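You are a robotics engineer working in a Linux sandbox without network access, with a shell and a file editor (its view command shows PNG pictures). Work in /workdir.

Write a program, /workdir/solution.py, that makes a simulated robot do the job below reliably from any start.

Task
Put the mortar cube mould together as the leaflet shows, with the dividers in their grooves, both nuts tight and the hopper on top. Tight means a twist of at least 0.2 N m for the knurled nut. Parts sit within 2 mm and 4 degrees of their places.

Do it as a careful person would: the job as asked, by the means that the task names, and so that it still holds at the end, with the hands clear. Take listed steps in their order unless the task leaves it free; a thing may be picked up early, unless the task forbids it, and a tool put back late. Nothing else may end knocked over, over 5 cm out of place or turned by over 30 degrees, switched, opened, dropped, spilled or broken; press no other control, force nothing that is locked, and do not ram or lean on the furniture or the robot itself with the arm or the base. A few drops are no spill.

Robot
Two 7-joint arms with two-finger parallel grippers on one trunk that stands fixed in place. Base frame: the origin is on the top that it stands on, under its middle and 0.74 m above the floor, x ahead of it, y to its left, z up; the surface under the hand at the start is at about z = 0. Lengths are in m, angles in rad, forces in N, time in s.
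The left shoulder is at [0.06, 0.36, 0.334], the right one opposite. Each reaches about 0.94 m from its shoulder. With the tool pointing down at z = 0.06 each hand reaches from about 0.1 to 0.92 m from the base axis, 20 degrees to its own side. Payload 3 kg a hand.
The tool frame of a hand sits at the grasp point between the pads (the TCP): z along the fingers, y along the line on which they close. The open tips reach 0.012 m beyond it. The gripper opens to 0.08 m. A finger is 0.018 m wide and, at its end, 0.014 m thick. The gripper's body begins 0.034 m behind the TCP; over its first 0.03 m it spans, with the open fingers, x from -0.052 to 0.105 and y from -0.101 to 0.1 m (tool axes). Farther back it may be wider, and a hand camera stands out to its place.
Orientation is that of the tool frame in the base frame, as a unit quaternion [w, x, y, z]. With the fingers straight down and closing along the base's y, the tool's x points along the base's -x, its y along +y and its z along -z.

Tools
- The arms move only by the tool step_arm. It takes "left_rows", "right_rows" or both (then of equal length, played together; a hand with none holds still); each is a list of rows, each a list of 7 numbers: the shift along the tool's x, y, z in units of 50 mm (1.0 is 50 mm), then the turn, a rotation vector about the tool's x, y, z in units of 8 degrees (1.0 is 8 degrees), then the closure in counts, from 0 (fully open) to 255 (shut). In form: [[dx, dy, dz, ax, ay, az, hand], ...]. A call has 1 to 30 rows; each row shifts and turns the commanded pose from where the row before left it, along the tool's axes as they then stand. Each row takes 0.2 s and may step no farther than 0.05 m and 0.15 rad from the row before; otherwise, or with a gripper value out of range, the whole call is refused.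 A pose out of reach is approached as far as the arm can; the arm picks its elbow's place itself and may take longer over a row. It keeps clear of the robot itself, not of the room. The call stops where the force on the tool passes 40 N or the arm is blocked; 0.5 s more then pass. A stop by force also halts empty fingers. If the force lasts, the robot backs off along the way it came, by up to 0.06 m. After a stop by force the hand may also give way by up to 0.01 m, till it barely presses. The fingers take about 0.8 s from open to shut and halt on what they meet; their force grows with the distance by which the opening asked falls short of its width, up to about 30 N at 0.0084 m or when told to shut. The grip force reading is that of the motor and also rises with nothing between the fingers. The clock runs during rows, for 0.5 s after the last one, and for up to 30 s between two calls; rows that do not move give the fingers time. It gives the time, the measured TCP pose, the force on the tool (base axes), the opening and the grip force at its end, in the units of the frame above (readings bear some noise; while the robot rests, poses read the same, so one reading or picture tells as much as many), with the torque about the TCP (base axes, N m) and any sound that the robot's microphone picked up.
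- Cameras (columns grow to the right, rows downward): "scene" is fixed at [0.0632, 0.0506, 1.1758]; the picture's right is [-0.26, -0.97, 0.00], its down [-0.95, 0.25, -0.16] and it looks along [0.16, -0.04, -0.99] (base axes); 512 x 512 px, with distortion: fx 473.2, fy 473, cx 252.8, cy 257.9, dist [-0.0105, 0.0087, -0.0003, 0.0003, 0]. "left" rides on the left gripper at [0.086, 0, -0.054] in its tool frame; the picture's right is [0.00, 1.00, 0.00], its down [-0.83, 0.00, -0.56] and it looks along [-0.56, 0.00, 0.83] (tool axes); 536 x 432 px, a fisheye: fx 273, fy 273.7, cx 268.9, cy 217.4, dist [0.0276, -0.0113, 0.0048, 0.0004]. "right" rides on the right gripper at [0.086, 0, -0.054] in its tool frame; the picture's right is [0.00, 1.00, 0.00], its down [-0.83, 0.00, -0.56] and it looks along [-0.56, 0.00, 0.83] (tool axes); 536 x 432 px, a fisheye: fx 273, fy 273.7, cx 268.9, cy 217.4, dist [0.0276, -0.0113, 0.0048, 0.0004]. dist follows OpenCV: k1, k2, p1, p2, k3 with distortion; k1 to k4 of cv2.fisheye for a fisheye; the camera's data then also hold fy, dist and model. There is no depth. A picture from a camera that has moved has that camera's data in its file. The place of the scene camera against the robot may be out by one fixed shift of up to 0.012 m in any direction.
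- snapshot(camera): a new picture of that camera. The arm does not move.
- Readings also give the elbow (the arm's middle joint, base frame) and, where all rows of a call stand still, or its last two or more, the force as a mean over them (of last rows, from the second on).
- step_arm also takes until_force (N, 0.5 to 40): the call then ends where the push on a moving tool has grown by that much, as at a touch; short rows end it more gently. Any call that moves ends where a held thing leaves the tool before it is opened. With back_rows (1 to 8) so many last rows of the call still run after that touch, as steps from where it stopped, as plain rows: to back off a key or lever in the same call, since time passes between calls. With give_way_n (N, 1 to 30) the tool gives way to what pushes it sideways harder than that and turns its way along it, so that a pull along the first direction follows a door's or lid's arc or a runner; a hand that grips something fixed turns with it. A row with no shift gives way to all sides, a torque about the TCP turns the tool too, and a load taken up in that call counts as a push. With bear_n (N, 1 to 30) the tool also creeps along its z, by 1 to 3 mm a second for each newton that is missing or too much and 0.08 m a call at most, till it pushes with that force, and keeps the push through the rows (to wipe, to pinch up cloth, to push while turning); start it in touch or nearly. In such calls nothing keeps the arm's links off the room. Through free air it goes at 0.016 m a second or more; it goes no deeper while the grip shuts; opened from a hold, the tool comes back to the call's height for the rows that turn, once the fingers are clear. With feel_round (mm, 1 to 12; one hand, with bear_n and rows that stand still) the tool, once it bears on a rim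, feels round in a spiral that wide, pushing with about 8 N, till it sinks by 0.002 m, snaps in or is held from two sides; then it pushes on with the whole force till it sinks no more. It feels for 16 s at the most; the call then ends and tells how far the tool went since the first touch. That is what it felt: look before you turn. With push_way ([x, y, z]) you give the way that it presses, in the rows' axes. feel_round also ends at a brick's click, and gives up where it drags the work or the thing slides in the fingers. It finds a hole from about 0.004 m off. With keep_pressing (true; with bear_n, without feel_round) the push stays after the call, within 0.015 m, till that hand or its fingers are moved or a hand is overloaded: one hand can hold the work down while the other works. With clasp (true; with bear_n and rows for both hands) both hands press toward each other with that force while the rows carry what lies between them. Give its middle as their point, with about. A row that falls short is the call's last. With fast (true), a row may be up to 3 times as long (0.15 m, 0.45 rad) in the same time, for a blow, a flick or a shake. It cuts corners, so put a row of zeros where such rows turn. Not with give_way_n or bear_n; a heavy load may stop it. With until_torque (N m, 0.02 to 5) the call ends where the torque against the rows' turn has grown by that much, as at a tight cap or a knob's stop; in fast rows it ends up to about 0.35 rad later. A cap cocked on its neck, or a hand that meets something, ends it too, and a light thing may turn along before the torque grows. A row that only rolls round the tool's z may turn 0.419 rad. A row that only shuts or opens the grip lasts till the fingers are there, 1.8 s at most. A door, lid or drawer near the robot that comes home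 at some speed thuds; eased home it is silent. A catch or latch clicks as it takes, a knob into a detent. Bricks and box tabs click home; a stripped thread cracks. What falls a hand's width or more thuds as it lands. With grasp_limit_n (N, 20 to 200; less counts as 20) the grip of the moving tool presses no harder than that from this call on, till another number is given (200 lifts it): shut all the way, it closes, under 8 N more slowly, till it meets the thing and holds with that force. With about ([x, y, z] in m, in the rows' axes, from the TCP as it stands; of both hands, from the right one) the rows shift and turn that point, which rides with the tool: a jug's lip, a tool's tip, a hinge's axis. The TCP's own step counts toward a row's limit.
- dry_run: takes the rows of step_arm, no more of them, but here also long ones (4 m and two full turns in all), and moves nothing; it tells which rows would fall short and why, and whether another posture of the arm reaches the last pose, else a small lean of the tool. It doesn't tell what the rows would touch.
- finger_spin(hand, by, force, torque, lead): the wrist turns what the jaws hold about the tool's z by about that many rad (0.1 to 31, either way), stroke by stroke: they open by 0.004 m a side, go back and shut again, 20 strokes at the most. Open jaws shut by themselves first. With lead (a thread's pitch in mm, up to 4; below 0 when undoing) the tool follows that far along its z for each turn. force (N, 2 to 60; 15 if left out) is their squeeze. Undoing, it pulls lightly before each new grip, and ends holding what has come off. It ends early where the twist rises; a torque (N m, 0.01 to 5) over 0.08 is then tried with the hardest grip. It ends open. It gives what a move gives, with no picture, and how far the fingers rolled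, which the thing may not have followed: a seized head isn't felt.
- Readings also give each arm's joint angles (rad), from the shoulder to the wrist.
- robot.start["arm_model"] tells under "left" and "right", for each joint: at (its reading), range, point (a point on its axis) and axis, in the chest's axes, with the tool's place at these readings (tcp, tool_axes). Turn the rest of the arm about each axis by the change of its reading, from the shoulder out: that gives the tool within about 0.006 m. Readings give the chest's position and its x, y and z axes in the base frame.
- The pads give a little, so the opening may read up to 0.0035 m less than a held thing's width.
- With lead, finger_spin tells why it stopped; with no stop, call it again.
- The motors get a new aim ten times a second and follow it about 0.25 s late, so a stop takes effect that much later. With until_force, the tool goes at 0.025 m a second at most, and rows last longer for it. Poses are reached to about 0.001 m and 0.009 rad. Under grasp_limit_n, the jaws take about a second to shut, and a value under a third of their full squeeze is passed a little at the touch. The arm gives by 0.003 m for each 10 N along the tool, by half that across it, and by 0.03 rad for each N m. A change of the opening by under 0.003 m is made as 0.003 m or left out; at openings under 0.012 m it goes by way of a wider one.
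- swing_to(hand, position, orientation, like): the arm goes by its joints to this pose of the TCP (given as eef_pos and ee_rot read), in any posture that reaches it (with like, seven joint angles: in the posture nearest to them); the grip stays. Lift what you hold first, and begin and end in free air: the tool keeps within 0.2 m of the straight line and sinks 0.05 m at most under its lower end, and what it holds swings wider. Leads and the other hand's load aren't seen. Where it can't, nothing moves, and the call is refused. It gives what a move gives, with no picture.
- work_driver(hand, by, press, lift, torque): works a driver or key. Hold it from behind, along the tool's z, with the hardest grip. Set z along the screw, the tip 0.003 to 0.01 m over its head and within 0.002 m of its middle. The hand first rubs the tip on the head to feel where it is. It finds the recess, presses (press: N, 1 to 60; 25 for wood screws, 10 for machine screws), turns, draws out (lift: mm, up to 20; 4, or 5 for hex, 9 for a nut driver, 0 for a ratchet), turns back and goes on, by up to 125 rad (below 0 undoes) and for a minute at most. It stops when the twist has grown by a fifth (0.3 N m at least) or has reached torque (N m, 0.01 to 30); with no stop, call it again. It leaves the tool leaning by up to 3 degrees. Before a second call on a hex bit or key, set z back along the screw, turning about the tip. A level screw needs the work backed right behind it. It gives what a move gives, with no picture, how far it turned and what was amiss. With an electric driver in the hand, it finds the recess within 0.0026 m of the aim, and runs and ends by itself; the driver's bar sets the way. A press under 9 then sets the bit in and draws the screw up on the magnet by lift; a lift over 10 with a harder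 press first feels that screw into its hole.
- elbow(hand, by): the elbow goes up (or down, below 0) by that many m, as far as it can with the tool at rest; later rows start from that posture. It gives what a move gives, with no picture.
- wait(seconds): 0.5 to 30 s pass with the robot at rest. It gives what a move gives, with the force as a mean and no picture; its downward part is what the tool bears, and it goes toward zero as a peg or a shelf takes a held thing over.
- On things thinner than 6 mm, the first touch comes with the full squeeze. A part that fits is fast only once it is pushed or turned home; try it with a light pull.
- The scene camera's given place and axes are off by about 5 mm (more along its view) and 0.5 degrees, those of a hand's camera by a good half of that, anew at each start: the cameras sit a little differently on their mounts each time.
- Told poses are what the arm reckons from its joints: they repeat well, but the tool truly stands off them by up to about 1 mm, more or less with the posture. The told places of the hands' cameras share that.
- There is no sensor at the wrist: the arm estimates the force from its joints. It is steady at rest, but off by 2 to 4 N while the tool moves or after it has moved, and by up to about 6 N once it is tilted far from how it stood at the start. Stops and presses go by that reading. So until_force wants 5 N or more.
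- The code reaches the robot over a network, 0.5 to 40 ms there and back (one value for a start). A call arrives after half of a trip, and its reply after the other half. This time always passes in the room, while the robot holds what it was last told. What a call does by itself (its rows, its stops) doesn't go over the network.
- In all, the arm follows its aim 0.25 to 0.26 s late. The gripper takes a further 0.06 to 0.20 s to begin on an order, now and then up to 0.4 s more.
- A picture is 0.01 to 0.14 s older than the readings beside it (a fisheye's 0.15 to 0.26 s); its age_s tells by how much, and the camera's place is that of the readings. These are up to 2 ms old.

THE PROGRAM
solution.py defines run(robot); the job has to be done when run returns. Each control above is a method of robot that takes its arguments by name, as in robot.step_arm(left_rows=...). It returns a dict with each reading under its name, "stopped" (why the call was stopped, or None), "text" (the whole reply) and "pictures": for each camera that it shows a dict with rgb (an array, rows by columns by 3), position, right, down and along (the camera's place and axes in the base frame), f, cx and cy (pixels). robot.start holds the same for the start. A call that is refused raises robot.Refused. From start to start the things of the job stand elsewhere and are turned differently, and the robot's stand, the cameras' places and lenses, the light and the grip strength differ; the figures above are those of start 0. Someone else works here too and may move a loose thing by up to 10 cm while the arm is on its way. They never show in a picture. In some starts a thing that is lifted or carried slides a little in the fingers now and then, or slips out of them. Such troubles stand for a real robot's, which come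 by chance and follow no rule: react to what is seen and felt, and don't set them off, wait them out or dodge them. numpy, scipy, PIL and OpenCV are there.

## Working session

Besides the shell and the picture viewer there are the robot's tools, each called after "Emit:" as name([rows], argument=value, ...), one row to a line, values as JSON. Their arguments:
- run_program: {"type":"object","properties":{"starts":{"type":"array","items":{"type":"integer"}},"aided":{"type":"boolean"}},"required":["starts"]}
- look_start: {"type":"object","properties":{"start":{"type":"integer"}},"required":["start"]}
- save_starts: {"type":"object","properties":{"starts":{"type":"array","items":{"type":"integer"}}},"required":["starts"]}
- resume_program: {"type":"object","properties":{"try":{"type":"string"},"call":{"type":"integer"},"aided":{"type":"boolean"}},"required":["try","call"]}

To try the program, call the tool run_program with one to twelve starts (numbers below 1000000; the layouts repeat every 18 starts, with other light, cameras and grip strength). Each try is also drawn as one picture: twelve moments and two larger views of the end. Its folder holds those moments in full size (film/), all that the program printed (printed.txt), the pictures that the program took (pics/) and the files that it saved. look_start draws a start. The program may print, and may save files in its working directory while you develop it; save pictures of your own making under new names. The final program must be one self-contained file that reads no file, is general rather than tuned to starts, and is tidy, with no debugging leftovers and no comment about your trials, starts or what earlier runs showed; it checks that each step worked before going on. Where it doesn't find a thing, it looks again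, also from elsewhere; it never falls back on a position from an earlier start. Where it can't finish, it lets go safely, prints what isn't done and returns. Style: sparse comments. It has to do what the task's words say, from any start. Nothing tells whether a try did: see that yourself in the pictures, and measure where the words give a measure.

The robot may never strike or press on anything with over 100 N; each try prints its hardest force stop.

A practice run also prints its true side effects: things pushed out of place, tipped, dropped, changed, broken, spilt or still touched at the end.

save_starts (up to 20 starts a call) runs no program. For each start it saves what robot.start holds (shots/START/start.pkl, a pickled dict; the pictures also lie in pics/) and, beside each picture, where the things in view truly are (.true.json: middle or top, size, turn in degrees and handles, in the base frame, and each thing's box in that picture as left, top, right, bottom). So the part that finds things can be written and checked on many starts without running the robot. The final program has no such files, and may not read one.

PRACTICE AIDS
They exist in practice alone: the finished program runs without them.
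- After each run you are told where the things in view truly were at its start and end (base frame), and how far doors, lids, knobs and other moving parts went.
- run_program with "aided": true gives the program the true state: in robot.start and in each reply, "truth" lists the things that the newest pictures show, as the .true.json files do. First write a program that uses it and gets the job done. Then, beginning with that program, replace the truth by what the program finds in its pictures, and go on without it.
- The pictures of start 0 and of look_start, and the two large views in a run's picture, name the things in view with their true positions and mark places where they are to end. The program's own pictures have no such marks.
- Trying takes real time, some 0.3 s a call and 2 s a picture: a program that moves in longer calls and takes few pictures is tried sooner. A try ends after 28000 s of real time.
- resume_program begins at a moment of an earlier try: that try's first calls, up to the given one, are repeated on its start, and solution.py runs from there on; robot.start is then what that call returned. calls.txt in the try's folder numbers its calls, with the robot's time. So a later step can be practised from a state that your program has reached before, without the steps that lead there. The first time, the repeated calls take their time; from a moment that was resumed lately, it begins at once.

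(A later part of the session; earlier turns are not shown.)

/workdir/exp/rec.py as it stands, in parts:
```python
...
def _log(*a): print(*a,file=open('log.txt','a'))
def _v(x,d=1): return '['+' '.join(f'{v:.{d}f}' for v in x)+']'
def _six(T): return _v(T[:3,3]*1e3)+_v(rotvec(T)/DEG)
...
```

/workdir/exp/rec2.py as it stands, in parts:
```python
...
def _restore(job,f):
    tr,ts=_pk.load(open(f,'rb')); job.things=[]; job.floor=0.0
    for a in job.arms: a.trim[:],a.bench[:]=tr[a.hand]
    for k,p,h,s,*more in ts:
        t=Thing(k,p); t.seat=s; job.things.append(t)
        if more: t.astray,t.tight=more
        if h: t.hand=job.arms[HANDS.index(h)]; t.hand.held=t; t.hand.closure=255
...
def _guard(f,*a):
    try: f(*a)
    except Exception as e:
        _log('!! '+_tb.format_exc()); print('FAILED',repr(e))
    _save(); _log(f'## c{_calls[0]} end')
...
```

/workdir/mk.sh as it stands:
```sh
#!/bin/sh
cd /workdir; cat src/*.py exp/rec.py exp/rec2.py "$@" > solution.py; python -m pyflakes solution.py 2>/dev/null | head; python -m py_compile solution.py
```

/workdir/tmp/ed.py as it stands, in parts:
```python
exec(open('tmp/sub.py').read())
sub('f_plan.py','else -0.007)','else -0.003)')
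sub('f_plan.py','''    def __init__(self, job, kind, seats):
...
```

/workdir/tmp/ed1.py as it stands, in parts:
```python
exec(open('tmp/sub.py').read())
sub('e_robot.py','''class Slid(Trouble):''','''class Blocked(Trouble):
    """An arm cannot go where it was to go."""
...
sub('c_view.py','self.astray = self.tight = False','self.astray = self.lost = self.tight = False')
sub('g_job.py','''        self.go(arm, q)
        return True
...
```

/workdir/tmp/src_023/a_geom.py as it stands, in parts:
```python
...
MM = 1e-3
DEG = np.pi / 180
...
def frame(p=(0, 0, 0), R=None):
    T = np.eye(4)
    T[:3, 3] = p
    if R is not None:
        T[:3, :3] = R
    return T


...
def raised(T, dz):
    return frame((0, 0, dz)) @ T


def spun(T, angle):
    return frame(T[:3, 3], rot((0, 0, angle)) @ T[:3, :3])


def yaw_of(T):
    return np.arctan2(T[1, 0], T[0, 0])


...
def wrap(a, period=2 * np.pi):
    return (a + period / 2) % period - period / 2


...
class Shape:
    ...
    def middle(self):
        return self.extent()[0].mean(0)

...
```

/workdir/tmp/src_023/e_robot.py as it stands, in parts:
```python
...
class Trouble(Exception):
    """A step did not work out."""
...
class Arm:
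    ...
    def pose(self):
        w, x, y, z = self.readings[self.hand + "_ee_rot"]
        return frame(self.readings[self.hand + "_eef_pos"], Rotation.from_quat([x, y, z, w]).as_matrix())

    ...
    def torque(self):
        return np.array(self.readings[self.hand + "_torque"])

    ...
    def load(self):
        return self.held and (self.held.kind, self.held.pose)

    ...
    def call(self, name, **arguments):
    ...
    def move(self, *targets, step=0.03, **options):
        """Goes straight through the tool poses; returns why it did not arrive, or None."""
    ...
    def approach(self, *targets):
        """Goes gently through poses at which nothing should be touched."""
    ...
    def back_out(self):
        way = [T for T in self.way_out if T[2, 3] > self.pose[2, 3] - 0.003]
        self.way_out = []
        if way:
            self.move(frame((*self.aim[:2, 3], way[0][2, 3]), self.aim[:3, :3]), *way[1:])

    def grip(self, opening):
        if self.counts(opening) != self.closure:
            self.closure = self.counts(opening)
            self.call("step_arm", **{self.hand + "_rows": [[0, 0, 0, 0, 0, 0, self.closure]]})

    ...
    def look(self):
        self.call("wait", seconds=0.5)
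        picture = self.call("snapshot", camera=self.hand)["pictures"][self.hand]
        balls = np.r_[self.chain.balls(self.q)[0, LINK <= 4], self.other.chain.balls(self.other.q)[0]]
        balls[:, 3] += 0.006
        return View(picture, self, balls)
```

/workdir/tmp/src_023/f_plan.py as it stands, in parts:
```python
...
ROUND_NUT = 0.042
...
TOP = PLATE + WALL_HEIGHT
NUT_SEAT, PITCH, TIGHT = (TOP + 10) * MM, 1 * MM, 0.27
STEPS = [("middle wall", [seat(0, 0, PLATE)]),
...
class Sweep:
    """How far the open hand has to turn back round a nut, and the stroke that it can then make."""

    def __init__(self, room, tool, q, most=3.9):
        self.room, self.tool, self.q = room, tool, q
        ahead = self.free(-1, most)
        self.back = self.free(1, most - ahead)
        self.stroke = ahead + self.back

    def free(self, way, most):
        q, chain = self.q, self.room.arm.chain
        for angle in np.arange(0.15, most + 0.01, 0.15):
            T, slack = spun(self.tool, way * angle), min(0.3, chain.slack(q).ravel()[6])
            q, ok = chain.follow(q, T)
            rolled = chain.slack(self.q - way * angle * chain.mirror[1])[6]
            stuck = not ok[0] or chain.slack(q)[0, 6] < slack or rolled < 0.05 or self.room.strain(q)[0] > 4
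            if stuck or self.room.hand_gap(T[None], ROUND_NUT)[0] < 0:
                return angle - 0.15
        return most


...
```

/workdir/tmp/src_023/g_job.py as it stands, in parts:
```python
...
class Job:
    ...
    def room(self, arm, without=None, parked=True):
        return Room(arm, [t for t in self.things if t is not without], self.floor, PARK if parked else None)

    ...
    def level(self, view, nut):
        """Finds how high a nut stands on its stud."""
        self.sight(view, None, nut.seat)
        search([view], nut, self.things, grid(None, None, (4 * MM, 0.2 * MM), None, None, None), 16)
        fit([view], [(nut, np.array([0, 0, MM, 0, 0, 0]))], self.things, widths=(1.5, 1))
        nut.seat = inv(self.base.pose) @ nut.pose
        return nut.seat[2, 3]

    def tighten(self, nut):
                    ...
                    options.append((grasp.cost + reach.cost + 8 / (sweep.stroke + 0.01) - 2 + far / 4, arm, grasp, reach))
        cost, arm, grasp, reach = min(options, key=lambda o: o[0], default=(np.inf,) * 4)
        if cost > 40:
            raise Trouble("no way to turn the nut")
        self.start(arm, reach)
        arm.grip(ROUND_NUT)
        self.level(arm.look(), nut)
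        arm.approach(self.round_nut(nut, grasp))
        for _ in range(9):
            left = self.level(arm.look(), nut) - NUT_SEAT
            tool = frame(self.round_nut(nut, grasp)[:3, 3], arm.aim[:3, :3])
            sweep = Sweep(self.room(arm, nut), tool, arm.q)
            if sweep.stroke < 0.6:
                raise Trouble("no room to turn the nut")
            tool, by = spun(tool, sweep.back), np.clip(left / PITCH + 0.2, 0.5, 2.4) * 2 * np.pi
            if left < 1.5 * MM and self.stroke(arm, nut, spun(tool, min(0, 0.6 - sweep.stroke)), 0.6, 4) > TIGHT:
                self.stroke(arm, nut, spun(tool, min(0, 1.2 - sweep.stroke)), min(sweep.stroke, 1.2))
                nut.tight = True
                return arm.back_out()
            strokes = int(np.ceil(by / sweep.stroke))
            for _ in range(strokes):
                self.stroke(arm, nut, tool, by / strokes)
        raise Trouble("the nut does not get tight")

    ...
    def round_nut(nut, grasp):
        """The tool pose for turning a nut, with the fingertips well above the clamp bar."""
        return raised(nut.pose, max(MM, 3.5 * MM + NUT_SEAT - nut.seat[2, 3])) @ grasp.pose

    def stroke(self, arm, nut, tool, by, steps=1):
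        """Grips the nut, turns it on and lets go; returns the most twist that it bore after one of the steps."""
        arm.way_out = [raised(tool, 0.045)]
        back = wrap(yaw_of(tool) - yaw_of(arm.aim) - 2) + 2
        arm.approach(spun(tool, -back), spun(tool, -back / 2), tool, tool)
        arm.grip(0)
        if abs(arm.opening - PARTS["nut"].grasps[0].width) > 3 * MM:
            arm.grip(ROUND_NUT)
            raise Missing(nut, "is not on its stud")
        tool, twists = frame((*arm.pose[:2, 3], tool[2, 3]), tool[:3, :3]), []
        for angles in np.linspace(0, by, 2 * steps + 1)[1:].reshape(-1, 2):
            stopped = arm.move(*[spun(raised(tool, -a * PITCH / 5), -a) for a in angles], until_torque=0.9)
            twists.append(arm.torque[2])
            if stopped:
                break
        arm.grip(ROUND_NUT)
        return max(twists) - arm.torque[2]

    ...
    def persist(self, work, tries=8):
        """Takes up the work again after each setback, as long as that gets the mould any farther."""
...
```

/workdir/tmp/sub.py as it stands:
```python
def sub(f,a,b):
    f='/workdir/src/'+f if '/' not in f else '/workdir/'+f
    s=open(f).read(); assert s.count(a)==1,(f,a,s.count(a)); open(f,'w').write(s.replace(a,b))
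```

View /workdir/tmp/m.png

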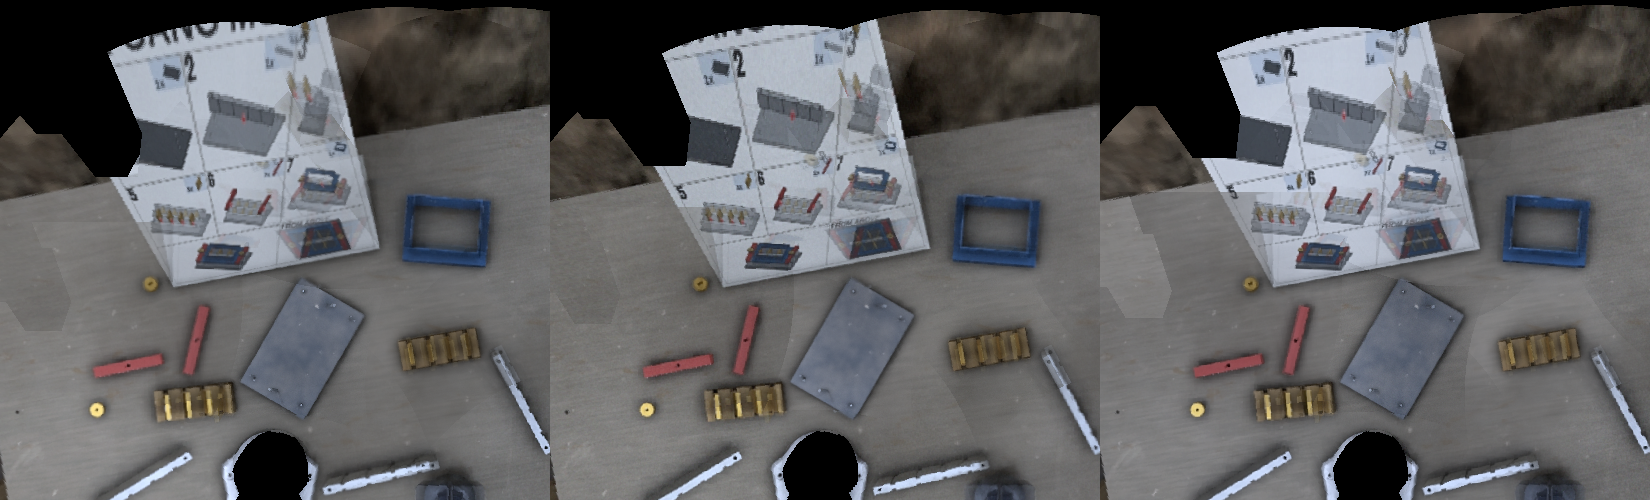

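```bash
cd /workdir && sed -n '962,1006p' runs/023_start60/log.txt | cut -c1-250; echo; sed -n '1004,1026p' runs/023_start71/log.txt | cut -c1-250
```

```text
c679 1006s step_arm l n=4 until_force=10 p=[309.9 -4.9 82.3] F=[2.3 3.5 -1.2] Tz=-0.02 w=0.0421
c680 1007s step_arm l n=1  p=[309.7 -5.2 82.3] F=[1.1 -0.2 0.4] Tz=-0.21 w=0.0257
c681 1008s step_arm l n=2 until_torque=0.9 p=[309.9 -5.4 82.4] F=[-0.7 1.8 0.1] Tz=0.22 w=0.0261
c682 1009s step_arm l n=2 until_torque=0.9 p=[309.9 -5.3 82.8] F=[0.3 1.9 0.5] Tz=0.1 w=0.0265
c683 1010s step_arm l n=2 until_torque=0.9 p=[309.9 -5.3 82.8] F=[0.2 1.5 0.3] Tz=0.08 w=0.0261
c684 1011s step_arm l n=2 until_torque=0.9 p=[309.8 -5.4 82.8] F=[1.2 2.0 1.6] Tz=0.26 w=0.0257
c685 1012s step_arm l n=1  p=[309.8 -5.4 82.8] F=[1.7 2.0 1.6] Tz=-0.01 w=0.0417
# stroke 0.6 twist 0.27
c686 1015s step_arm l n=12 until_force=10 p=[309.5 -4.6 82.5] F=[1.5 0.9 -1.8] Tz=-0.02 w=0.0417
c687 1017s step_arm l n=1  p=[309.5 -5.0 82.5] F=[-0.2 0.0 -1.7] Tz=-0.08 w=0.0261
c688 1020s step_arm l n=11 until_torque=0.9 p=[309.6 -5.3 82.6] F=[0.0 -0.8 -0.2] Tz=0.19 w=0.0265
c689 1020s step_arm l n=1  p=[309.7 -5.2 82.5] F=[1.0 0.4 -0.6] Tz=0.1 w=0.0425
# stroke 2.0 twist 0.09
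c690 1023s step_arm l n=8 until_force=10 p=[310.0 -5.0 82.4] F=[1.3 3.1 1.9] Tz=-0.01 w=0.0425
c691 1024s step_arm l n=1  p=[309.9 -5.2 82.4] F=[0.2 1.6 1.8] Tz=0.04 w=0.0261
c692 1027s step_arm l n=11 until_torque=0.9 p=[309.7 -5.2 82.4] F=[-1.7 4.2 2.9] Tz=0.21 w=0.0265
c693 1028s step_arm l n=1  p=[309.4 -5.1 81.1] F=[1.4 3.1 -0.4] Tz=0.1 w=0.0425
# stroke 2.0 twist 0.11
c694 1029s wait l n=0 seconds=0.5 p=[309.4 -5.1 81.1] F=[1.6 3.1 -0.4] Tz=0.09 w=0.0425
snap s159 left
# sight [0.82 4061.26] [327.7 91.0 -0.3][-0.2 -0.2 -100.3] seat off [0.0 0.0 0.0][0.0 0.0 0.0]
# level 65.4 [0.77 342.21]
c696 1033s step_arm l n=16 until_force=10 p=[309.8 -6.1 82.1] F=[2.1 3.5 0.5] Tz=0.0 w=0.0425 | left hand out of reach, approached as far as the arm can: row 14 (row 14: the arm would meet the robot's body; short by 0.0 m and 0.14 rad)
# stroke 0.6 twist Trouble('the left hand did not get through: it fell short')
## c696 tighten Trouble('the left hand did not get through: it fell short') cpu 3
## c696 TROUBLE Trouble('the left hand did not get through: it fell short')
c697 1034s step_arm l n=2  p=[309.8 -5.7 86.1] F=[1.1 3.0 -0.1] Tz=-0.01 w=0.0425 | left hand out of reach, approached as far as the arm can: row 1 (row 1: the arm would meet the robot's body; short by 0.018 m and 0.0 rad)
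c698 1036s swing_to l n=0  p=[316.9 -0.2 78.2] F=[-4.3 4.0 2.0] Tz=0.04 w=0.0433 J=[2.32 0.84 -1.24 2.45 1.21 0.87 2.02] dq=0.72 | stopped (left hand): the force on the tool passed its limit at 41 N (the readings are from after the stop); the command
## c698 tighten Trouble('the left arm was stopped: stopped (left hand): the force on the tool passed its limit at 41 N (the readings are from after the stop); the commanded pose is now the measured one') cpu 1
## c698 TROUBLE Trouble('the left arm was stopped: stopped (left hand): the force on the tool passed its limit at 41 N (the readings are from after the stop); the commanded pose is now the measured one')
c699 1039s swing_to l n=0  p=[318.4 3.6 75.1] F=[1.7 1.8 -0.4] Tz=0.12 w=0.0499 J=[2.23 0.78 -1.20 2.43 1.15 0.91 1.94] dq=0.88 | stopped (left hand): the force on the tool passed its limit at 52 N (the readings are from after the stop); the commande
## c699 tighten Trouble('the left arm was stopped: stopped (left hand): the force on the tool passed its limit at 52 N (the readings are from after the stop); the commanded pose is now the measured one') cpu 2
## c699 TROUBLE Trouble('the left arm was stopped: stopped (left hand): the force on the tool passed its limit at 52 N (the readings are from after the stop); the commanded pose is now the measured one')
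c700 1042s swing_to l n=0  p=[320.3 -2.0 77.5] F=[1.1 2.2 0.2] Tz=0.04 w=0.0499 J=[2.11 0.69 -1.15 2.39 1.09 0.95 1.84] dq=0.36 | stopped (left hand): the force on the tool passed its limit at 49 N (the readings are from after the stop); the commande
## c700 tighten Trouble('the left arm was stopped: stopped (left hand): the force on the tool passed its limit at 49 N (the readings are from after the stop); the commanded pose is now the measured one') cpu 2
## c700 TROUBLE Trouble('the left arm was stopped: stopped (left hand): the force on the tool passed its limit at 49 N (the readings are from after the stop); the commanded pose is now the measured one')
c701 1046s swing_to l n=0  p=[442.2 -15.0 185.5] F=[1.3 3.8 0.6] Tz=0.1 w=0.0499 J=[1.98 0.75 -1.24 2.03 0.45 1.14 1.80] dq=0.05
c702 1049s swing_to l n=0  p=[310.5 -5.2 125.3] F=[0.2 2.9 0.3] Tz=0.01 w=0.0499 J=[1.06 0.09 -0.09 2.59 0.01 0.46 1.56] dq=0.00
c703 1050s wait l n=0 seconds=0.5 p=[310.6 -5.3 125.1] F=[0.0 3.0 0.2] Tz=0.01 w=0.0499
snap s160 left
# sight [0.17 3758.00] [325.8 91.4 0.0][-0.0 -0.0 -99.7] Missing('the base is not where it was')
# level Missing('the base is not where it was') [0.16 273.06]
## c704 tighten Missing('the base is not where it was') cpu 3
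## c704 TROUBLE Missing('the base is not where it was')
c705 1051s step_arm l n=1  p=[310.6 -5.2 125.1] F=[0.1 2.7 0.4] Tz=0.01 w=0.0421

c716 1055s step_arm l n=1  p=[391.1 -64.8 82.7] F=[-1.7 -1.0 0.9] Tz=0.0 w=0.0423
# stroke 2.1 twist 0.20
c717 1058s step_arm l n=8 until_force=10 p=[390.2 -63.9 82.3] F=[0.8 0.1 0.6] Tz=-0.25 w=0.0423
c718 1058s step_arm l n=1  p=[390.2 -64.1 82.1] F=[-3.2 -1.5 0.3] Tz=-0.17 w=0.0262
c719 1062s step_arm l n=11 until_torque=0.9 p=[391.6 -64.6 82.4] F=[0.7 -3.2 -0.1] Tz=-0.04 w=0.0265
c720 1064s step_arm l n=1  p=[391.5 -64.6 82.3] F=[-1.1 1.5 -0.7] Tz=-0.27 w=0.0423
# stroke 2.1 twist 0.23
c721 1065s wait l n=0 seconds=0.5 p=[391.6 -64.6 82.3] F=[-1.1 1.5 -0.8] Tz=-0.27 w=0.0423
snap s171 left
# sight [0.87 4641.15] [409.1 -161.3 -0.2][-0.2 0.1 -79.0] seat off [0.0 0.0 0.0][0.0 0.0 0.0]
# level 65.0 [0.74 323.12]
c723 1070s step_arm l n=16 until_force=10 p=[391.5 -63.4 81.7] F=[-0.8 2.5 -0.5] Tz=-0.05 w=0.0423 | left hand out of reach, approached as far as the arm can: row 15 (row 15: the arm would meet the robot's body; short by 0.0 m and 0.209 rad)
# stroke 0.6 twist Trouble('the left hand did not get through: it fell short')
## c723 tighten Trouble('the left hand did not get through: it fell short') cpu 2
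## c723 TROUBLE Trouble('the left hand did not get through: it fell short')
c724 1070s step_arm l n=2  p=[391.4 -63.7 97.4] F=[-0.2 1.1 0.1] Tz=-0.2 w=0.0423 | left hand out of reach, approached as far as the arm can: row 1 (row 1: the arm would meet the robot's body; short by 0.007 m and 0.0 rad)
c725 1074s swing_to l n=0  p=[391.5 -48.0 86.1] F=[0.3 -1.9 -1.1] Tz=-0.02 w=0.0423 J=[2.03 0.89 -1.15 2.18 1.11 0.96 2.03] dq=0.01
c726 1076s swing_to l n=0  p=[376.9 121.4 128.6] F=[-0.2 -0.1 -3.0] Tz=-0.57 w=0.0423 J=[1.29 0.33 -0.72 2.29 0.38 1.26 1.59] dq=0.04
c727 1078s swing_to l n=0  p=[397.8 333.2 280.7] F=[-0.8 0.7 -1.1] Tz=-0.27 w=0.0423 J=[0.60 -0.19 -0.34 2.39 -0.31 1.57 1.12] dq=0.03
c728 1081s swing_to l n=0  p=[328.6 544.2 616.5] F=[0.6 -0.5 -0.4] Tz=-0.22 w=0.0423 J=[-0.57 -0.60 -0.02 1.90 -0.01 1.84 -0.59] dq=0.03
c729 1083s swing_to r n=0  p=[531.5 -326.8 372.7] F=[0.5 -0.4 0.5] Tz=-0.1 w=0.041 J=[0.09 -0.26 -0.02 2.25 0.00 1.15 -0.03] dq=0.02
c730 1085s swing_to r n=0  p=[390.0 -66.2 125.4] F=[1.2 -0.6 -0.1] Tz=-0.11 w=0.041 J=[0.75 0.09 -0.02 2.60 0.00 0.45 0.54] dq=0.01
c731 1086s step_arm r n=1  p=[390.2 -66.2 125.6] F=[1.2 -0.7 -0.2] Tz=-0.09 w=0.041
```

```bash
cd /workdir && grep -n 'level\|stroke\|tighten\|plan nut\|seated nut' runs/023_start66/log.txt | cut -c1-120 | tr '\n' ';' | sed 's/# //g' | cut -c1-3500
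```

```text
701:#c479 plan nut left 0.0 from [427 593] grasp [0 0] pitch 0 skew 0 seat [98 0] cpu 1;748:#seated nut  [0.1 0.5 0.0][0.1 0.1 -0.0] [0.68 273.34];753:level 71.1 [0.75 270.78];758:level 71.1 [0.47 328.39];763:stroke 3.8 twist 0.01;768:stroke 3.8 twist -0.01;774:stroke 3.8 twist -0.11;779:stroke 3.8 twist -0.03;783:level 68.7 [0.76 326.41];789:stroke 3.8 twist -0.06;794:stroke 3.8 twist 0.00;799:stroke 3.8 twist -0.01;805:stroke 3.8 twist 0.05;809:level 66.7 [0.73 328.11];814:stroke 3.0 twist -0.08;820:stroke 3.0 twist 0.00;825:stroke 3.0 twist -0.01;830:stroke 3.0 twist -0.12;834:level 65.2 [0.68 336.50];842:stroke 0.6 twist 0.19;848:stroke 3.1 twist -0.01;852:level 65.2 [0.73 326.27];860:stroke 0.6 twist 0.23;865:stroke 3.1 twist -0.01;869:level 65.4 [0.66 321.06];877:stroke 0.6 twist 0.23;883:stroke 3.8 twist 0.06;887:level 65.7 [0.71 328.10];895:stroke 0.6 twist 0.26;900:stroke 2.9 twist 0.25;905:stroke 2.9 twist 0.20;909:level 65.1 [0.60 334.54];918:stroke 0.6 twist 0.19;923:stroke 3.1 twist 0.10;927:level 65.5 [0.64 329.93];935:stroke 0.6 twist 0.21;940:stroke 2.2 twist 0.29;946:stroke 2.2 twist 0.25;947:#c663 tighten Trouble('the nut does not get tight') cpu 4;954:level 65.1 [0.64 258.19];959:level 65.1 [0.75 330.40];967:stroke 0.6 twist 0.25;972:stroke 3.1 twist 0.04;976:level 65.2 [0.80 333.51];984:stroke 0.6 twist 0.17;990:stroke 3.1 twist -0.08;994:level 64.8 [0.72 330.61];1002:stroke 0.6 twist 0.33;1007:stroke 1.2 twist 0.21;1009:#c709 tighten None cpu 2;1010:#c709 plan nut left 0.4 from [448 417] grasp [0 0] pitch 0 skew 0 seat [-98 0] cpu 2;1054:#seated nut  [0.0 -0.1 0.4][-0.2 -0.2 -0.0] [0.73 274.89];1063:level 71.5 [0.86 257.92];1068:level 71.6 [0.71 324.22];1073:stroke 3.8 twist -0.01;1078:stroke 3.8 twist 0.01;1083:stroke 3.8 twist -0.02;1089:stroke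 3.8 twist -0.02;1093:level 68.5 [0.73 331.78];1098:stroke 3.8 twist -0.01;1103:stroke 3.8 twist -0.02;1109:stroke 3.8 twist 0.06;1114:stroke 3.8 twist 0.02;1118:level 66.3 [0.64 331.05];1127:stroke 0.6 twist 0.06;1132:stroke 3.1 twist -0.02;1137:stroke 3.1 twist 0.01;1143:stroke 3.1 twist 0.17;1147:level 65.1 [0.76 334.57];1155:stroke 0.6 twist 0.21;1160:stroke 3.1 twist -0.04;1164:level 65.1 [0.77 342.62];1173:stroke 0.6 twist 0.31;1178:stroke 1.2 twist -0.09;1180:#c835 tighten None cpu 2;
```

```bash
cd /workdir; cat exp/n1.py exp/n2.py exp/n3.py | head -90; grep -h "finger_spin" runs/*/log.txt | cut -c1-330 | head -20
```

```text
def run(robot):
    job=Job(robot); _restore(job,'/workdir/runs/010_start21/c505.pkl')
    kind,seats=STEPS[5]
    pl=Planner(job,kind,seats); pl.loose=[max(pl.loose,key=lambda t:t.xy[0])]
    plan=pl.best(); job.take(plan); arm,part=plan.arm,PARTS[kind]
    job.go(arm,plan.put.q)
    for h in (0.01,0.003): arm.move(raised(job.line_up(arm,plan.seat),part.mouth+h),until_force=9)
    home=job.line_up(arm,plan.seat)
    arm.move(raised(home,0),step=0.002,until_force=6)
    job.line_up(arm,plan.seat)
    def truth(r): _log('truth',[ (t['name'],t['centre'],t.get('foot_top_z'),t['yaw']) for t in r.get('truth',[]) if 'nut' in t['name'] or 'clamp' in t['name']])
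    truth(robot.snapshot(camera=arm.hand))
    _pk.dump((arm.hand,plan.seat,_state(job)),open('nut.pkl','wb'))
    for by in (1.5,3.14,6.28):
        arm.call('finger_spin',hand=arm.hand,by=by,lead=1.0,torque=0.3); _log('q',arm.q)
        job.line_up(arm,plan.seat); truth(robot.snapshot(camera=arm.hand))

def run(robot):
    job=Job(robot); _restore(job,'/workdir/runs/011_start21/w010.pkl')
    arm=job.arms[0]; nut=arm.held; arm.held=nut.hand=None; arm.closure=arm.counts(arm.opening); job.things.remove(nut)
    def truth(): 
        r=robot.snapshot(camera=arm.hand); _log('truth',[ (t['name'],t['centre'],t.get('foot_top_z'),t['yaw']) for t in r.get('truth',[]) if 'nut' in t['name'] or 'clamp' in t['name'] or 'base' in t['name']])
    def level(x):
        v=arm.look(); M=job.sight(v,None,np.eye(4)); n=Thing('nut',M@seat(x,0,71))
        search([v],n,job.things,grid(None,None,(7*MM,.2*MM),None,None,None),22)
        fit([v],[(n,np.array([.2*MM,.2*MM,1*MM,0,0,0]))],job.things,widths=(1.5,1))
        _log('level',_six(inv(M)@n.pose),'tool',_six(inv(M@seat(x,0,0))@arm.pose),'q',_v(arm.q,2)); return n.pose
    def roll(by,**o):
        n=int(abs(by)/.41)+1
        r=arm.call('step_arm',**{arm.hand+'_rows':[[0,0,0,0,0,by/n/(8*DEG),arm.closure]]*n},**o)
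        arm.aim=arm.pose if r['stopped'] else arm.aim@flat(0,0,0,by)
    P=level(-98)
    roll(-4.2)
    P=level(-98); arm.move(frame(apply(P,(0,0,.0145)),arm.aim[:3,:3]))
    for k in range(3):
        arm.grip(0); roll(3.6,until_torque=0.4); arm.call('wait',seconds=.5); arm.grip(.04); level(-98); roll(-3.6)
    for k in range(3):
        r=arm.call('finger_spin',hand=arm.hand,by=31,lead=1.0,torque=0.3); arm.aim=arm.pose; level(-98); truth()
        if r['fingers rolled']<30 if 'fingers rolled' in r else True: break
    _log([k for k in r if not k.startswith(('left','right'))])
    arm.closure=arm.counts(arm.opening)
    if arm.q[6]<-1: roll(-2)
    for tq in (.3,.5,.8):
        arm.call('wait',seconds=.5); arm.grip(0); roll(1,until_torque=tq); arm.call('wait',seconds=.5); _log('q',_v(arm.q,2)); arm.grip(.04); level(-98); truth()

def _truth(arm):
    r=arm.robot.snapshot(camera=arm.hand)
    return [(t['centre'],t.get('foot_top_z'),t['yaw']) for t in r.get('truth',[]) if 'nut' in t['name']]
_grip=Arm.grip
def _g(self,o):
    _grip(self,o)
    if o==ROUND_NUT: _log('truth',_truth(self),'tool yaw %.1f'%(yaw_of(self.pose)/DEG))
Arm.grip=_g
def run(robot):
    job=Job(robot); _restore(job,'/workdir/runs/014_start21/c106.pkl')
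    nut=Thing('nut',flat(.613,.275)); job.things.append(nut)
    def test():
        job.advance(); job.tighten(nut); arm=job.busy
        arm.move(raised(arm.aim,-.045)); 
        for sign,step,n in ((-1,.04,8),(-1,.3,3),(1,.04,12),(-1,.04,16),(-1,.3,2)):
            arm.grip(0)
            for k in range(n):
                arm.move(spun(arm.aim,sign*step)); _log('   truth',_truth(arm),'tool yaw %.1f'%(yaw_of(arm.pose)/DEG))
            arm.call('wait',seconds=2); arm.grip(ROUND_NUT)
        arm.move(raised(arm.aim,.045)); job.assemble()
    _guard(test)
c29 614s finger_spin l n=0 by=1.5 lead=1 torque=0.3 p=[460.2 -53.4 90.2] F=[1.5 1.0 1.4] Tz=-0.23 w=0.0413 | fingers rolled: 1.501 / strokes: 2
c32 624s finger_spin l n=0 by=3.14 lead=1 torque=0.3 p=[459.9 -51.7 90.1] F=[-0.4 -0.5 -0.1] Tz=-0.32 w=0.0408 | fingers rolled: 3.142 / strokes: 2
c35 654s finger_spin l n=0 by=6.28 lead=1 torque=0.3 p=[459.8 -52.2 89.5] F=[1.4 -0.9 -0.5] Tz=-0.38 w=0.0408 | fingers rolled: 6.283 / strokes: 3
c28 757s finger_spin l n=0 by=31 lead=1 torque=0.3 p=[460.1 -51.8 83.8] F=[0.6 0.6 0.5] Tz=-0.36 w=0.0412 | fingers rolled: 20.071 / strokes: 7
```

```bash
cd /workdir && cat > tmp/n5.py <<'EOF'
import re,glob,pickle,sys,numpy as np
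np.set_printoptions(suppress=True,precision=2,linewidth=200)
for f in sorted(glob.glob(f'/workdir/runs/{sys.argv[1]}*/log.txt')):
    run=f[:-8]; out=[];last=None; qs=[]
    for l in open(f):
        m=re.match(r'snap s(\d+) (\w+)',l)
        if m: last=m
        if l.startswith('# level') and 'Missing' not in l:
            q=pickle.load(open(f'{run}/s{last[1]}.pkl','rb'))['read'][last[2]+'_joint angles']; qs.append('%.1f/%.1f'%(q[2],q[6]))
        m=re.match(r'# stroke 0.6 twist (\S+)',l)
        if m: out.append(m[1][:5])
        if ' tighten ' in l:
            print(run[-2:],last[2][0],'q3/q7',*qs,'| twist',*out,'' if 'None' in l else 'X'); out=[];qs=[]
EOF
python tmp/n5.py 023; python tmp/n5.py 021
```

```text
54 l q3/q7 0.1/-2.2 0.0/-2.2 0.3/-3.2 0.3/-3.2 0.2/-2.8 | twist 0.42 
54 l q3/q7 -0.1/0.6 -0.0/0.6 0.6/-3.0 0.6/-3.1 0.5/-2.4 | twist -0.02 0.29 
57 l q3/q7 0.0/0.9 0.0/0.9 0.7/-2.5 0.8/-3.1 0.9/-3.1 | twist 0.40 
57 l q3/q7 0.0/-2.6 0.0/-2.6 0.2/-3.1 0.3/-3.1 0.2/-2.8 0.2/-2.6 0.3/-3.0 | twist 0.19 0.21 0.29 
58 l q3/q7 0.0/1.3 0.0/1.3 0.4/-2.4 0.6/-3.1 0.6/-3.0 | twist 0.40 
58 r q3/q7 0.7/1.8 0.6/1.7 0.6/1.6 0.6/1.8 0.7/1.7 0.7/1.7 0.7/1.7 0.7/1.7 0.7/1.8 | twist 0.11 0.21 0.19 0.27 0.16 0.42 
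59 l q3/q7 0.0/-2.0 0.0/-2.0 0.3/-3.2 0.3/-3.1 0.3/-2.7 | twist 0.49 
59 l q3/q7 0.1/0.9 0.1/0.9 0.5/-2.8 0.7/-3.0 0.8/-3.0 | twist 0.49 
60 l q3/q7 0.1/-2.3 0.1/-2.3 0.2/-3.2 0.3/-3.2 0.2/-2.6 0.0/-1.5 | twist 0.00 0.27 Troub X
60 l q3/q7 | twist X
60 l q3/q7 | twist X
60 l q3/q7 | twist X
60 l q3/q7 | twist X
60 l q3/q7 -0.0/-2.4 -0.0/-2.4 | twist 0.30 
60 l q3/q7 -0.2/0.4 -0.2/0.4 0.3/-3.1 0.5/-3.2 0.5/-2.5 0.5/-2.5 0.5/-2.5 | twist 0.24 0.22 0.29 
64 l q3/q7 0.1/-2.3 0.1/-2.3 0.3/-3.2 0.3/-3.2 0.3/-3.2 0.2/-2.7 0.0/-1.9 | twist 0.27 0.25 0.35 
64 r q3/q7 0.0/1.0 0.0/1.0 -0.1/1.6 -0.0/1.6 0.1/0.9 | twist 0.33 
66 l q3/q7 0.3/0.7 0.3/0.8 0.8/-2.7 0.9/-3.1 0.7/-2.5 0.8/-2.6 0.8/-2.6 0.9/-3.2 0.7/-2.4 0.8/-2.6 | twist 0.19 0.23 0.23 0.26 0.19 0.21 X
66 l q3/q7 0.2/-2.5 0.2/-2.4 0.2/-2.5 0.2/-2.5 | twist 0.25 0.17 0.33 
66 r q3/q7 0.1/-1.2 0.1/-1.2 -0.3/1.6 -0.3/1.6 -0.2/1.0 -0.2/1.0 | twist 0.06 0.21 0.31 
67 l q3/q7 0.0/-0.7 0.0/-0.7 0.5/-3.1 0.6/-3.1 0.5/-2.6 | twist 0.05 0.37 
67 r q3/q7 -0.0/-1.1 -0.0/-1.1 0.2/1.5 0.3/1.5 0.3/1.0 | twist 0.06 0.35 
70 l q3/q7 0.1/-2.9 0.0/-2.9 0.2/-3.1 0.3/-3.2 0.2/-2.5 0.2/-2.6 | twist 0.13 0.18 0.28 
70 r q3/q7 0.2/-2.0 0.1/-2.0 -0.5/1.5 -0.4/1.6 -0.4/1.4 | twist 0.27 0.30 
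71 l q3/q7 -0.0/1.1 -0.0/1.1 0.7/-2.2 0.9/-3.2 0.9/-3.0 0.6/-1.7 | twist 0.26 Troub X
71 r q3/q7 -0.0/0.5 -0.0/0.5 | twist 0.30 
71 l q3/q7 -0.1/1.2 -0.1/1.2 0.6/-2.2 0.8/-3.2 0.7/-2.4 | twist 0.39 
76 l q3/q7 0.0/-1.9 0.0/-1.9 0.4/-3.1 0.6/-3.2 0.5/-2.4 0.5/-2.5 | twist -0.01 0.25 0.44 
76 l q3/q7 1.1/-0.1 1.3/-0.1 1.4/-0.6 1.4/-0.6 1.4/-0.5 | twist 0.56 
82 l q3/q7 0.0/0.8 -0.0/0.8 0.7/-2.5 0.8/-3.2 0.8/-3.0 0.6/-1.8 | twist 0.25 0.36 
82 r q3/q7 0.0/1.0 0.0/1.0 -0.1/1.7 -0.0/1.6 0.0/1.4 0.1/1.1 | twist 0.19 0.37 
14 l q3/q7 0.0/0.2 0.0/0.2 0.6/-3.2 0.6/-3.2 0.6/-3.1 | twist 0.49 
14 l q3/q7 -0.1/0.6 -0.1/0.5 0.6/-2.8 0.7/-3.1 0.6/-2.6 | twist 0.08 0.28 
19 l q3/q7 0.0/1.1 0.0/1.1 0.7/-2.3 0.9/-3.2 0.8/-2.8 0.8/-2.4 0.8/-2.6 | twist 0.20 0.26 0.37 
19 r q3/q7 0.1/-2.2 0.1/-2.2 -0.6/1.2 -0.7/1.6 -0.5/0.8 -0.6/1.3 | twist 0.05 0.16 0.28 
26 l q3/q7 0.3/-3.2 0.3/-3.1 0.3/-3.1 0.4/-3.1 0.3/-2.5 | twist 0.30 
26 l q3/q7 0.1/0.4 0.1/0.4 0.7/-3.0 0.7/-3.1 0.6/-2.6 | twist 0.10 0.31 
33 l q3/q7 0.0/0.4 0.0/0.4 0.6/-3.1 0.6/-3.1 0.5/-2.6 | twist 0.46 
33 r q3/q7 0.0/-1.9 0.0/-1.9 -0.5/1.6 -0.5/1.6 -0.4/1.1 | twist 0.18 0.40 
38 l q3/q7 0.6/-2.9 0.5/-2.8 0.7/-3.1 0.7/-3.1 0.8/-3.1 | twist 0.31 
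38 r q3/q7 0.0/-2.0 0.0/-2.0 -0.6/1.5 -0.5/1.7 -0.5/1.7 | twist 0.35 
42 l q3/q7 0.1/-2.3 0.0/-2.3 0.2/-3.2 0.3/-3.2 0.3/-3.2 | twist 0.42 
42 r q3/q7 0.2/-0.2 0.2/-0.2 -0.2/1.6 -0.1/1.6 0.0/1.0 -0.1/1.4 | twist 0.22 0.37 
43 r q3/q7 0.1/-0.7 0.1/-0.6 -0.0/1.6 -0.0/1.6 -0.0/1.6 | twist 0.41 
43 r q3/q7 0.1/-2.6 0.1/-2.6 -0.6/0.9 -0.7/1.7 -0.6/1.5 | twist 0.08 0.47 
45 r q3/q7 0.1/-1.0 0.1/-0.9 -0.4/1.7 -0.3/1.6 -0.3/1.4 -0.2/1.0 | twist 0.02 0.17 0.38 
45 l q3/q7 0.2/-2.0 0.2/-1.9 0.5/-3.1 0.5/-3.1 0.4/-2.5 0.5/-2.7 | twist 0.16 0.21 0.29 
47 l q3/q7 0.0/-2.6 0.0/-2.5 0.2/-3.1 0.3/-3.2 0.3/-3.1 | twist 0.50 
47 r q3/q7 -0.1/0.6 -0.1/0.6 -0.1/1.6 -0.0/1.5 -0.0/1.6 | twist 0.60 
53 l q3/q7 0.0/-1.9 0.0/-1.9 0.3/-3.1 0.3/-3.1 0.1/-1.7 | twist -0.01 Troub X
53 l q3/q7 -0.1/1.2 -0.1/1.2 | twist Troub X
53 r q3/q7 0.1/0.1 0.1/0.1 0.0/0.6 | twist 0.00 0.48 
53 r q3/q7 0.0/0.6 0.0/0.6 -0.1/1.6 -0.0/1.6 0.2/0.5 0.1/1.4 | twist 0.11 0.09 0.42 
```

```bash
cd /workdir && cat res.sh exp/res.py && python - <<'EOF'
exec(open('tmp/sub.py').read())
sub('f_plan.py','''    """How far the open hand has to turn back round a nut, and the stroke that it can then make."""

    def __init__(self, room, tool, q, most=3.9):
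        self.room, self.tool, self.q = room, tool, q
        ahead = self.free(-1, most)
        self.back = self.free(1, most - ahead)
        self.stroke = ahead + self.back
''','''    """The longest stroke that the open hand can make round a nut, and the tool pose in its middle."""

    def __init__(self, room, tool, q):
        self.room, self.tool, self.q = room, tool, q
        ahead = self.free(-1, 5.25)
        back = self.free(1, 5.25 - ahead)
        self.stroke, self.middle = min(ahead + back, 3.9), spun(tool, (back - ahead) / 2)
''')
sub('g_job.py','''        for _ in range(9):
            left = self.level(arm.look(), nut) - NUT_SEAT
            tool = frame(self.round_nut(nut, grasp)[:3, 3], arm.aim[:3, :3])
            sweep = Sweep(self.room(arm, nut), tool, arm.q)
            if sweep.stroke < 0.6:
                raise Trouble("no room to turn the nut")
            tool, by = spun(tool, sweep.back), np.clip(left / PITCH + 0.2, 0.5, 2.4) * 2 * np.pi
            if left < 1.5 * MM and self.stroke(arm, nut, spun(tool, min(0, 0.6 - sweep.stroke)), 0.6, 4) > TIGHT:
                self.stroke(arm, nut, spun(tool, min(0, 1.2 - sweep.stroke)), min(sweep.stroke, 1.2))
                nut.tight = True
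                return arm.back_out()
            strokes = int(np.ceil(by / sweep.stroke))
            for _ in range(strokes):
                self.stroke(arm, nut, tool, by / strokes)
''','''        twists = []
        for _ in range(12):
            left = self.level(arm.look(), nut) - NUT_SEAT
            sweep = Sweep(self.room(arm, nut), frame(self.round_nut(nut, grasp)[:3, 3], arm.aim[:3, :3]), arm.q)
            if sweep.stroke < 0.6:
                raise Trouble("no room to turn the nut")
            twists.append(self.stroke(arm, nut, sweep.middle, 0.6, 4) if left < 1.5 * MM else 0)
            if twists[-1] > TIGHT + TWIST_DOUBT or sum(twist > TIGHT for twist in twists) >= 4:
                self.stroke(arm, nut, sweep.middle, min(sweep.stroke, 1.2))
                nut.tight = True
                return arm.back_out()
            by = np.clip(left / PITCH + 0.2, 0.3, 2.4) * 2 * np.pi
            strokes = int(np.ceil(by / sweep.stroke))
            for _ in range(strokes):
                self.stroke(arm, nut, sweep.middle, by / strokes)
''')
sub('g_job.py','''    def stroke(self, arm, nut, tool, by, steps=1):
        """Grips the nut, turns it on and lets go; returns the most twist that it bore after one of the steps."""
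        arm.way_out = [raised(tool, 0.045)]
        back = wrap(yaw_of(tool) - yaw_of(arm.aim) - 2) + 2
        arm.approach(spun(tool, -back), spun(tool, -back / 2), tool, tool)
''','''    def stroke(self, arm, nut, middle, by, steps=1):
        """Grips the nut, turns it on and lets go; returns the most twist that it bore after one of the steps."""
        tool, now = spun(middle, by / 2), wrap(yaw_of(arm.aim) - yaw_of(middle))
        arm.way_out = [raised(tool, 0.045)]
        arm.approach(*[spun(middle, angle) for angle in np.linspace(now, by / 2, 3)], tool)
''')
sub('f_plan.py','NUT_SEAT, PITCH, TIGHT = (TOP + 10) * MM, 1 * MM, 0.27','NUT_SEAT, PITCH = (TOP + 10) * MM, 1 * MM\nTIGHT, TWIST_DOUBT = 0.2, 0.07')
sub('e_robot.py','''        if way:
            self.move(frame((*self.aim[:2, 3], way[0][2, 3]), self.aim[:3, :3]), *way[1:])
''','''        if way:
            way[0] = frame((*self.aim[:2, 3], way[0][2, 3]), self.aim[:3, :3])
        if way and self.move(*way) and self.pose[2, 3] < way[0][2, 3] - 0.005:
            self.call("elbow", hand=self.hand, by=0.1)
            self.aim = self.pose
            self.move(*way)
''')
EOF
grep -n "c66[0-5] " runs/023_start66/log.txt | cut -c1-150; sed -n '660,665p' runs/023_start66/calls.txt | cut -c1-150
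```

```text
#!/bin/sh
# res.sh 010_start21/c505 [extra.py]
cd /workdir; sed "s#RESUME#$1#" exp/res.py > tmp/res_.py; shift; ./mk.sh tmp/res_.py "$@"

def _rest(job): job.persist(job.assemble); job.persist(job.withdraw)
def run(robot):
    job=Job(robot); _restore(job,'/workdir/runs/RESUME.pkl'); _guard(_rest,job)
942:c660 956s step_arm l n=1 until_force=10 p=[395.5 126.3 83.7] F=[-0.3 1.2 -0.1] Tz=-0.15 w=0.0418
943:c661 958s step_arm l n=1  p=[396.4 126.4 83.4] F=[0.5 3.5 0.6] Tz=-0.23 w=0.026
944:c662 961s step_arm l n=11 until_torque=0.9 p=[396.7 126.4 83.3] F=[2.1 -2.9 1.6] Tz=0.06 w=0.0257
945:c663 962s step_arm l n=1  p=[395.8 127.1 82.9] F=[0.6 -0.1 0.3] Tz=-0.19 w=0.0418
947:## c663 tighten Trouble('the nut does not get tight') cpu 4
948:## c663 TROUBLE Trouble('the nut does not get tight')
949:c664 962s step_arm l n=2  p=[396.2 127.1 128.4] F=[-0.5 0.8 -0.2] Tz=-0.2 w=0.0418
950:c665 966s swing_to l n=0  p=[396.3 126.2 125.8] F=[-0.5 0.3 -1.1] Tz=-0.11 w=0.0418 J=[0.43 0.02 0.18 2.70 0.00 0.42 -2.48] dq=0.19
660 956.1 s step_arm
661 957.7 s step_arm
662 960.6 s step_arm
663 961.5 s step_arm
664 962.4 s step_arm
665 965.5 s swing_to
```

```bash
cd /workdir && cat > exp/n4.py <<'EOF'

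def _truth(arm):
    r=arm.robot.snapshot(camera=arm.hand)
    return [(t['centre'],t['yaw']) for t in r.get('truth',[]) if 'nut' in t['name']][:1]
def run(robot):
    job=Job(robot); _restore(job,'/workdir/runs/023_start66/c663.pkl'); arm=job.arms[0]
    def test():
        T=spun(arm.pose,2.0); arm.move(spun(T,-1),T)
        for tq in (.15,.25,.3,.4,.5,.7):
            for shut in (0,1):
                if not shut and tq>.26: continue
                arm.move(spun(T,.15)); arm.move(T)
                if shut: arm.grip(0)
                t0=arm.torque[2]; s=arm.move(*[spun(T,-a) for a in np.arange(.15,1.3,.15)],until_torque=tq); t1=arm.torque[2]
                arm.grip(ROUND_NUT); _log('## test',tq,'shut',shut,bool(s),'turned %.2f'%wrap(yaw_of(T)-yaw_of(arm.pose)),t0,t1,arm.torque[2],shut and _truth(arm))
        arm.move(spun(T,-.3)); arm.move(spun(T,-.15)); arm.grip(0); t0=arm.torque[2]
        for k in range(10):
            arm.move(spun(arm.aim,.04)); _log('## undo %.2f'%(arm.torque[2]-t0),_truth(arm),'%.1f'%(yaw_of(arm.pose)/DEG))
        arm.grip(ROUND_NUT); _log('## q',_v(arm.q,2),_six(arm.pose)); arm.call('elbow',hand=arm.hand,by=.1); _log('## q',_v(arm.q,2),_six(arm.pose)); arm.aim=arm.pose
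        arm.move(raised(arm.aim,.045)); _log('## lifted',_six(arm.pose)); job.persist(job.assemble); job.persist(job.withdraw)
    _guard(test)
EOF
./mk.sh exp/n4.py
```

```text
(no output)
```

Emit:
resume_program(try="023_start66", call=663, aided=true)

```text
start 66: the program ran to its end; ended at 1348 s after 301 calls; force stops 0; side effects: none; picture: runs/024_start66/film.png
truly, at the start (base frame, m): mould base middle [0.391, 0.224, 0.038], turned -86.0 degrees; mould middle wall middle [0.25, 0.217, 0.02], turned 89.0 degrees; mould side wall middle [0.171, 0.563, 0.02], turned 134.0 degrees; mould side wall middle [0.221, -0.16, 0.02], turned 98.0 degrees; mould divider middle [0.37, 0.508, 0.026], turned -97.0 degrees; mould divider middle [0.365, 0.47, 0.026], turned -97.0 degrees; mould divider middle [0.36, 0.433, 0.026], turned -97.0 degrees; mould divider middle [0.355, 0.395, 0.026], turned -97.0 degrees; clamp bar middle [0.129, 0.222, 0.009], turned -86.0 degrees; mould divider middle [0.313, 0.023, 0.026], turned -86.0 degrees; mould divider middle [0.316, -0.015, 0.026], turned -86.0 degrees; mould divider middle [0.319, -0.053, 0.026], turned -86.0 degrees; mould divider middle [0.322, -0.091, 0.026], turned -86.0 degrees; clamp bar middle [0.523, 0.518, 0.009], turned -143.0 degrees; filling hopper middle [0.508, -0.116, 0.02], turned -170.0 degrees; knurled nut middle [0.448, 0.418, 0.009], turned -78.0 degrees
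truly, at the end (base frame, m): mould base middle [0.391, 0.224, 0.038], turned -87.0 degrees; mould middle wall middle [0.391, 0.224, 0.035], turned -86.0 degrees; mould side wall middle [0.337, 0.22, 0.035], turned -86.0 degrees; mould side wall middle [0.445, 0.227, 0.035], turned 93.0 degrees; mould divider middle [0.369, 0.15, 0.035], turned 93.0 degrees; mould divider middle [0.366, 0.198, 0.035], turned -87.0 degrees; mould divider middle [0.362, 0.246, 0.035], turned -86.0 degrees; mould divider middle [0.359, 0.294, 0.035], turned -86.0 degrees; clamp bar middle [0.385, 0.322, 0.056], turned -86.0 degrees; mould divider middle [0.423, 0.153, 0.035], turned -87.0 degrees; mould divider middle [0.42, 0.201, 0.035], turned -86.0 degrees; mould divider middle [0.414, 0.298, 0.035], turned -86.0 degrees; mould divider middle [0.416, 0.249, 0.035], turned -87.0 degrees; clamp bar middle [0.397, 0.126, 0.056], turned -87.0 degrees; filling hopper middle [0.391, 0.224, 0.068], turned 94.0 degrees; knurled nut middle [0.385, 0.322, 0.074], turned -147.0 degrees
```

```bash
cd /workdir; grep '^##' runs/024_start66/log.txt | cut -c1-170; python tmp/n5.py 024
```

```text
## test 0.15 shut 0 False turned 1.20 -0.11 -0.1 -0.11 0
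## test 0.15 shut 1 True turned 0.02 -0.09 -0.18 -0.21 [([0.448, 0.418, 0.009], -78.0)]
## test 0.25 shut 0 False turned 1.20 -0.09 -0.14 -0.14 0
## test 0.25 shut 1 True turned 0.05 -0.23 -0.19 -0.22 [([0.448, 0.418, 0.009], -78.0)]
## test 0.3 shut 1 False turned 1.20 -0.1 -0.05 -0.16 [([0.448, 0.418, 0.009], -78.0)]
## test 0.4 shut 1 False turned 1.20 -0.08 -0.06 -0.11 [([0.448, 0.418, 0.009], -78.0)]
## test 0.5 shut 1 False turned 1.20 -0.1 -0.08 -0.21 [([0.448, 0.418, 0.009], -78.0)]
## test 0.7 shut 1 False turned 1.20 -0.15 -0.03 -0.17 [([0.448, 0.418, 0.009], -78.0)]
## undo -0.15 [([0.448, 0.418, 0.009], -78.0)] 132.4
## undo -0.15 [([0.448, 0.418, 0.009], -78.0)] 134.8
## undo -0.21 [([0.448, 0.418, 0.009], -78.0)] 137.3
## undo -0.06 [([0.448, 0.418, 0.009], -78.0)] 139.3
## undo -0.16 [([0.448, 0.418, 0.009], -78.0)] 141.7
## undo 0.02 [([0.448, 0.418, 0.009], -78.0)] 144.0
## undo -0.27 [([0.448, 0.418, 0.009], -78.0)] 146.0
## undo -0.29 [([0.448, 0.418, 0.009], -78.0)] 148.2
## undo -0.16 [([0.448, 0.418, 0.009], -78.0)] 150.5
## undo -0.29 [([0.448, 0.418, 0.009], -78.0)] 152.9
## q [0.33 0.16 0.25 2.69 -0.14 0.30 0.24] [395.6 126.6 82.6][41.4 175.2 0.0]
## q [0.33 0.16 0.25 2.69 -0.14 0.30 0.24] [395.6 126.6 82.6][41.4 175.2 0.0]
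## lifted [395.3 127.1 127.9][41.4 175.2 0.0]
## c99 tighten None cpu 2
## c99 plan nut left 0.4 from [448 417] grasp [0 0] pitch 0 skew 0 seat [-98 0] cpu 2
## seated nut  [0.1 -0.1 0.4][-0.1 -0.2 0.0] [0.80 272.23]
## c251 tighten None cpu 3
## c251 plan hopper left 0.1 from [508 -116] grasp [0 48] pitch 0 skew 0 seat [0 0] cpu 0
## seated hopper  [0.8 0.1 -0.0][-0.3 0.2 -0.0] [0.95 2595.09]
## c285 end
66 l q3/q7 0.3/0.7 0.2/0.8 0.7/-1.7 0.7/-1.8 | twist 0.16 0.17 0.33 
66 r q3/q7 0.1/-1.2 0.1/-1.2 -0.3/1.0 -0.2/1.0 -0.1/0.8 -0.0/0.2 -0.1/0.8 -0.1/0.6 | twist 0.06 0.25 0.25 0.14 0.28 
```

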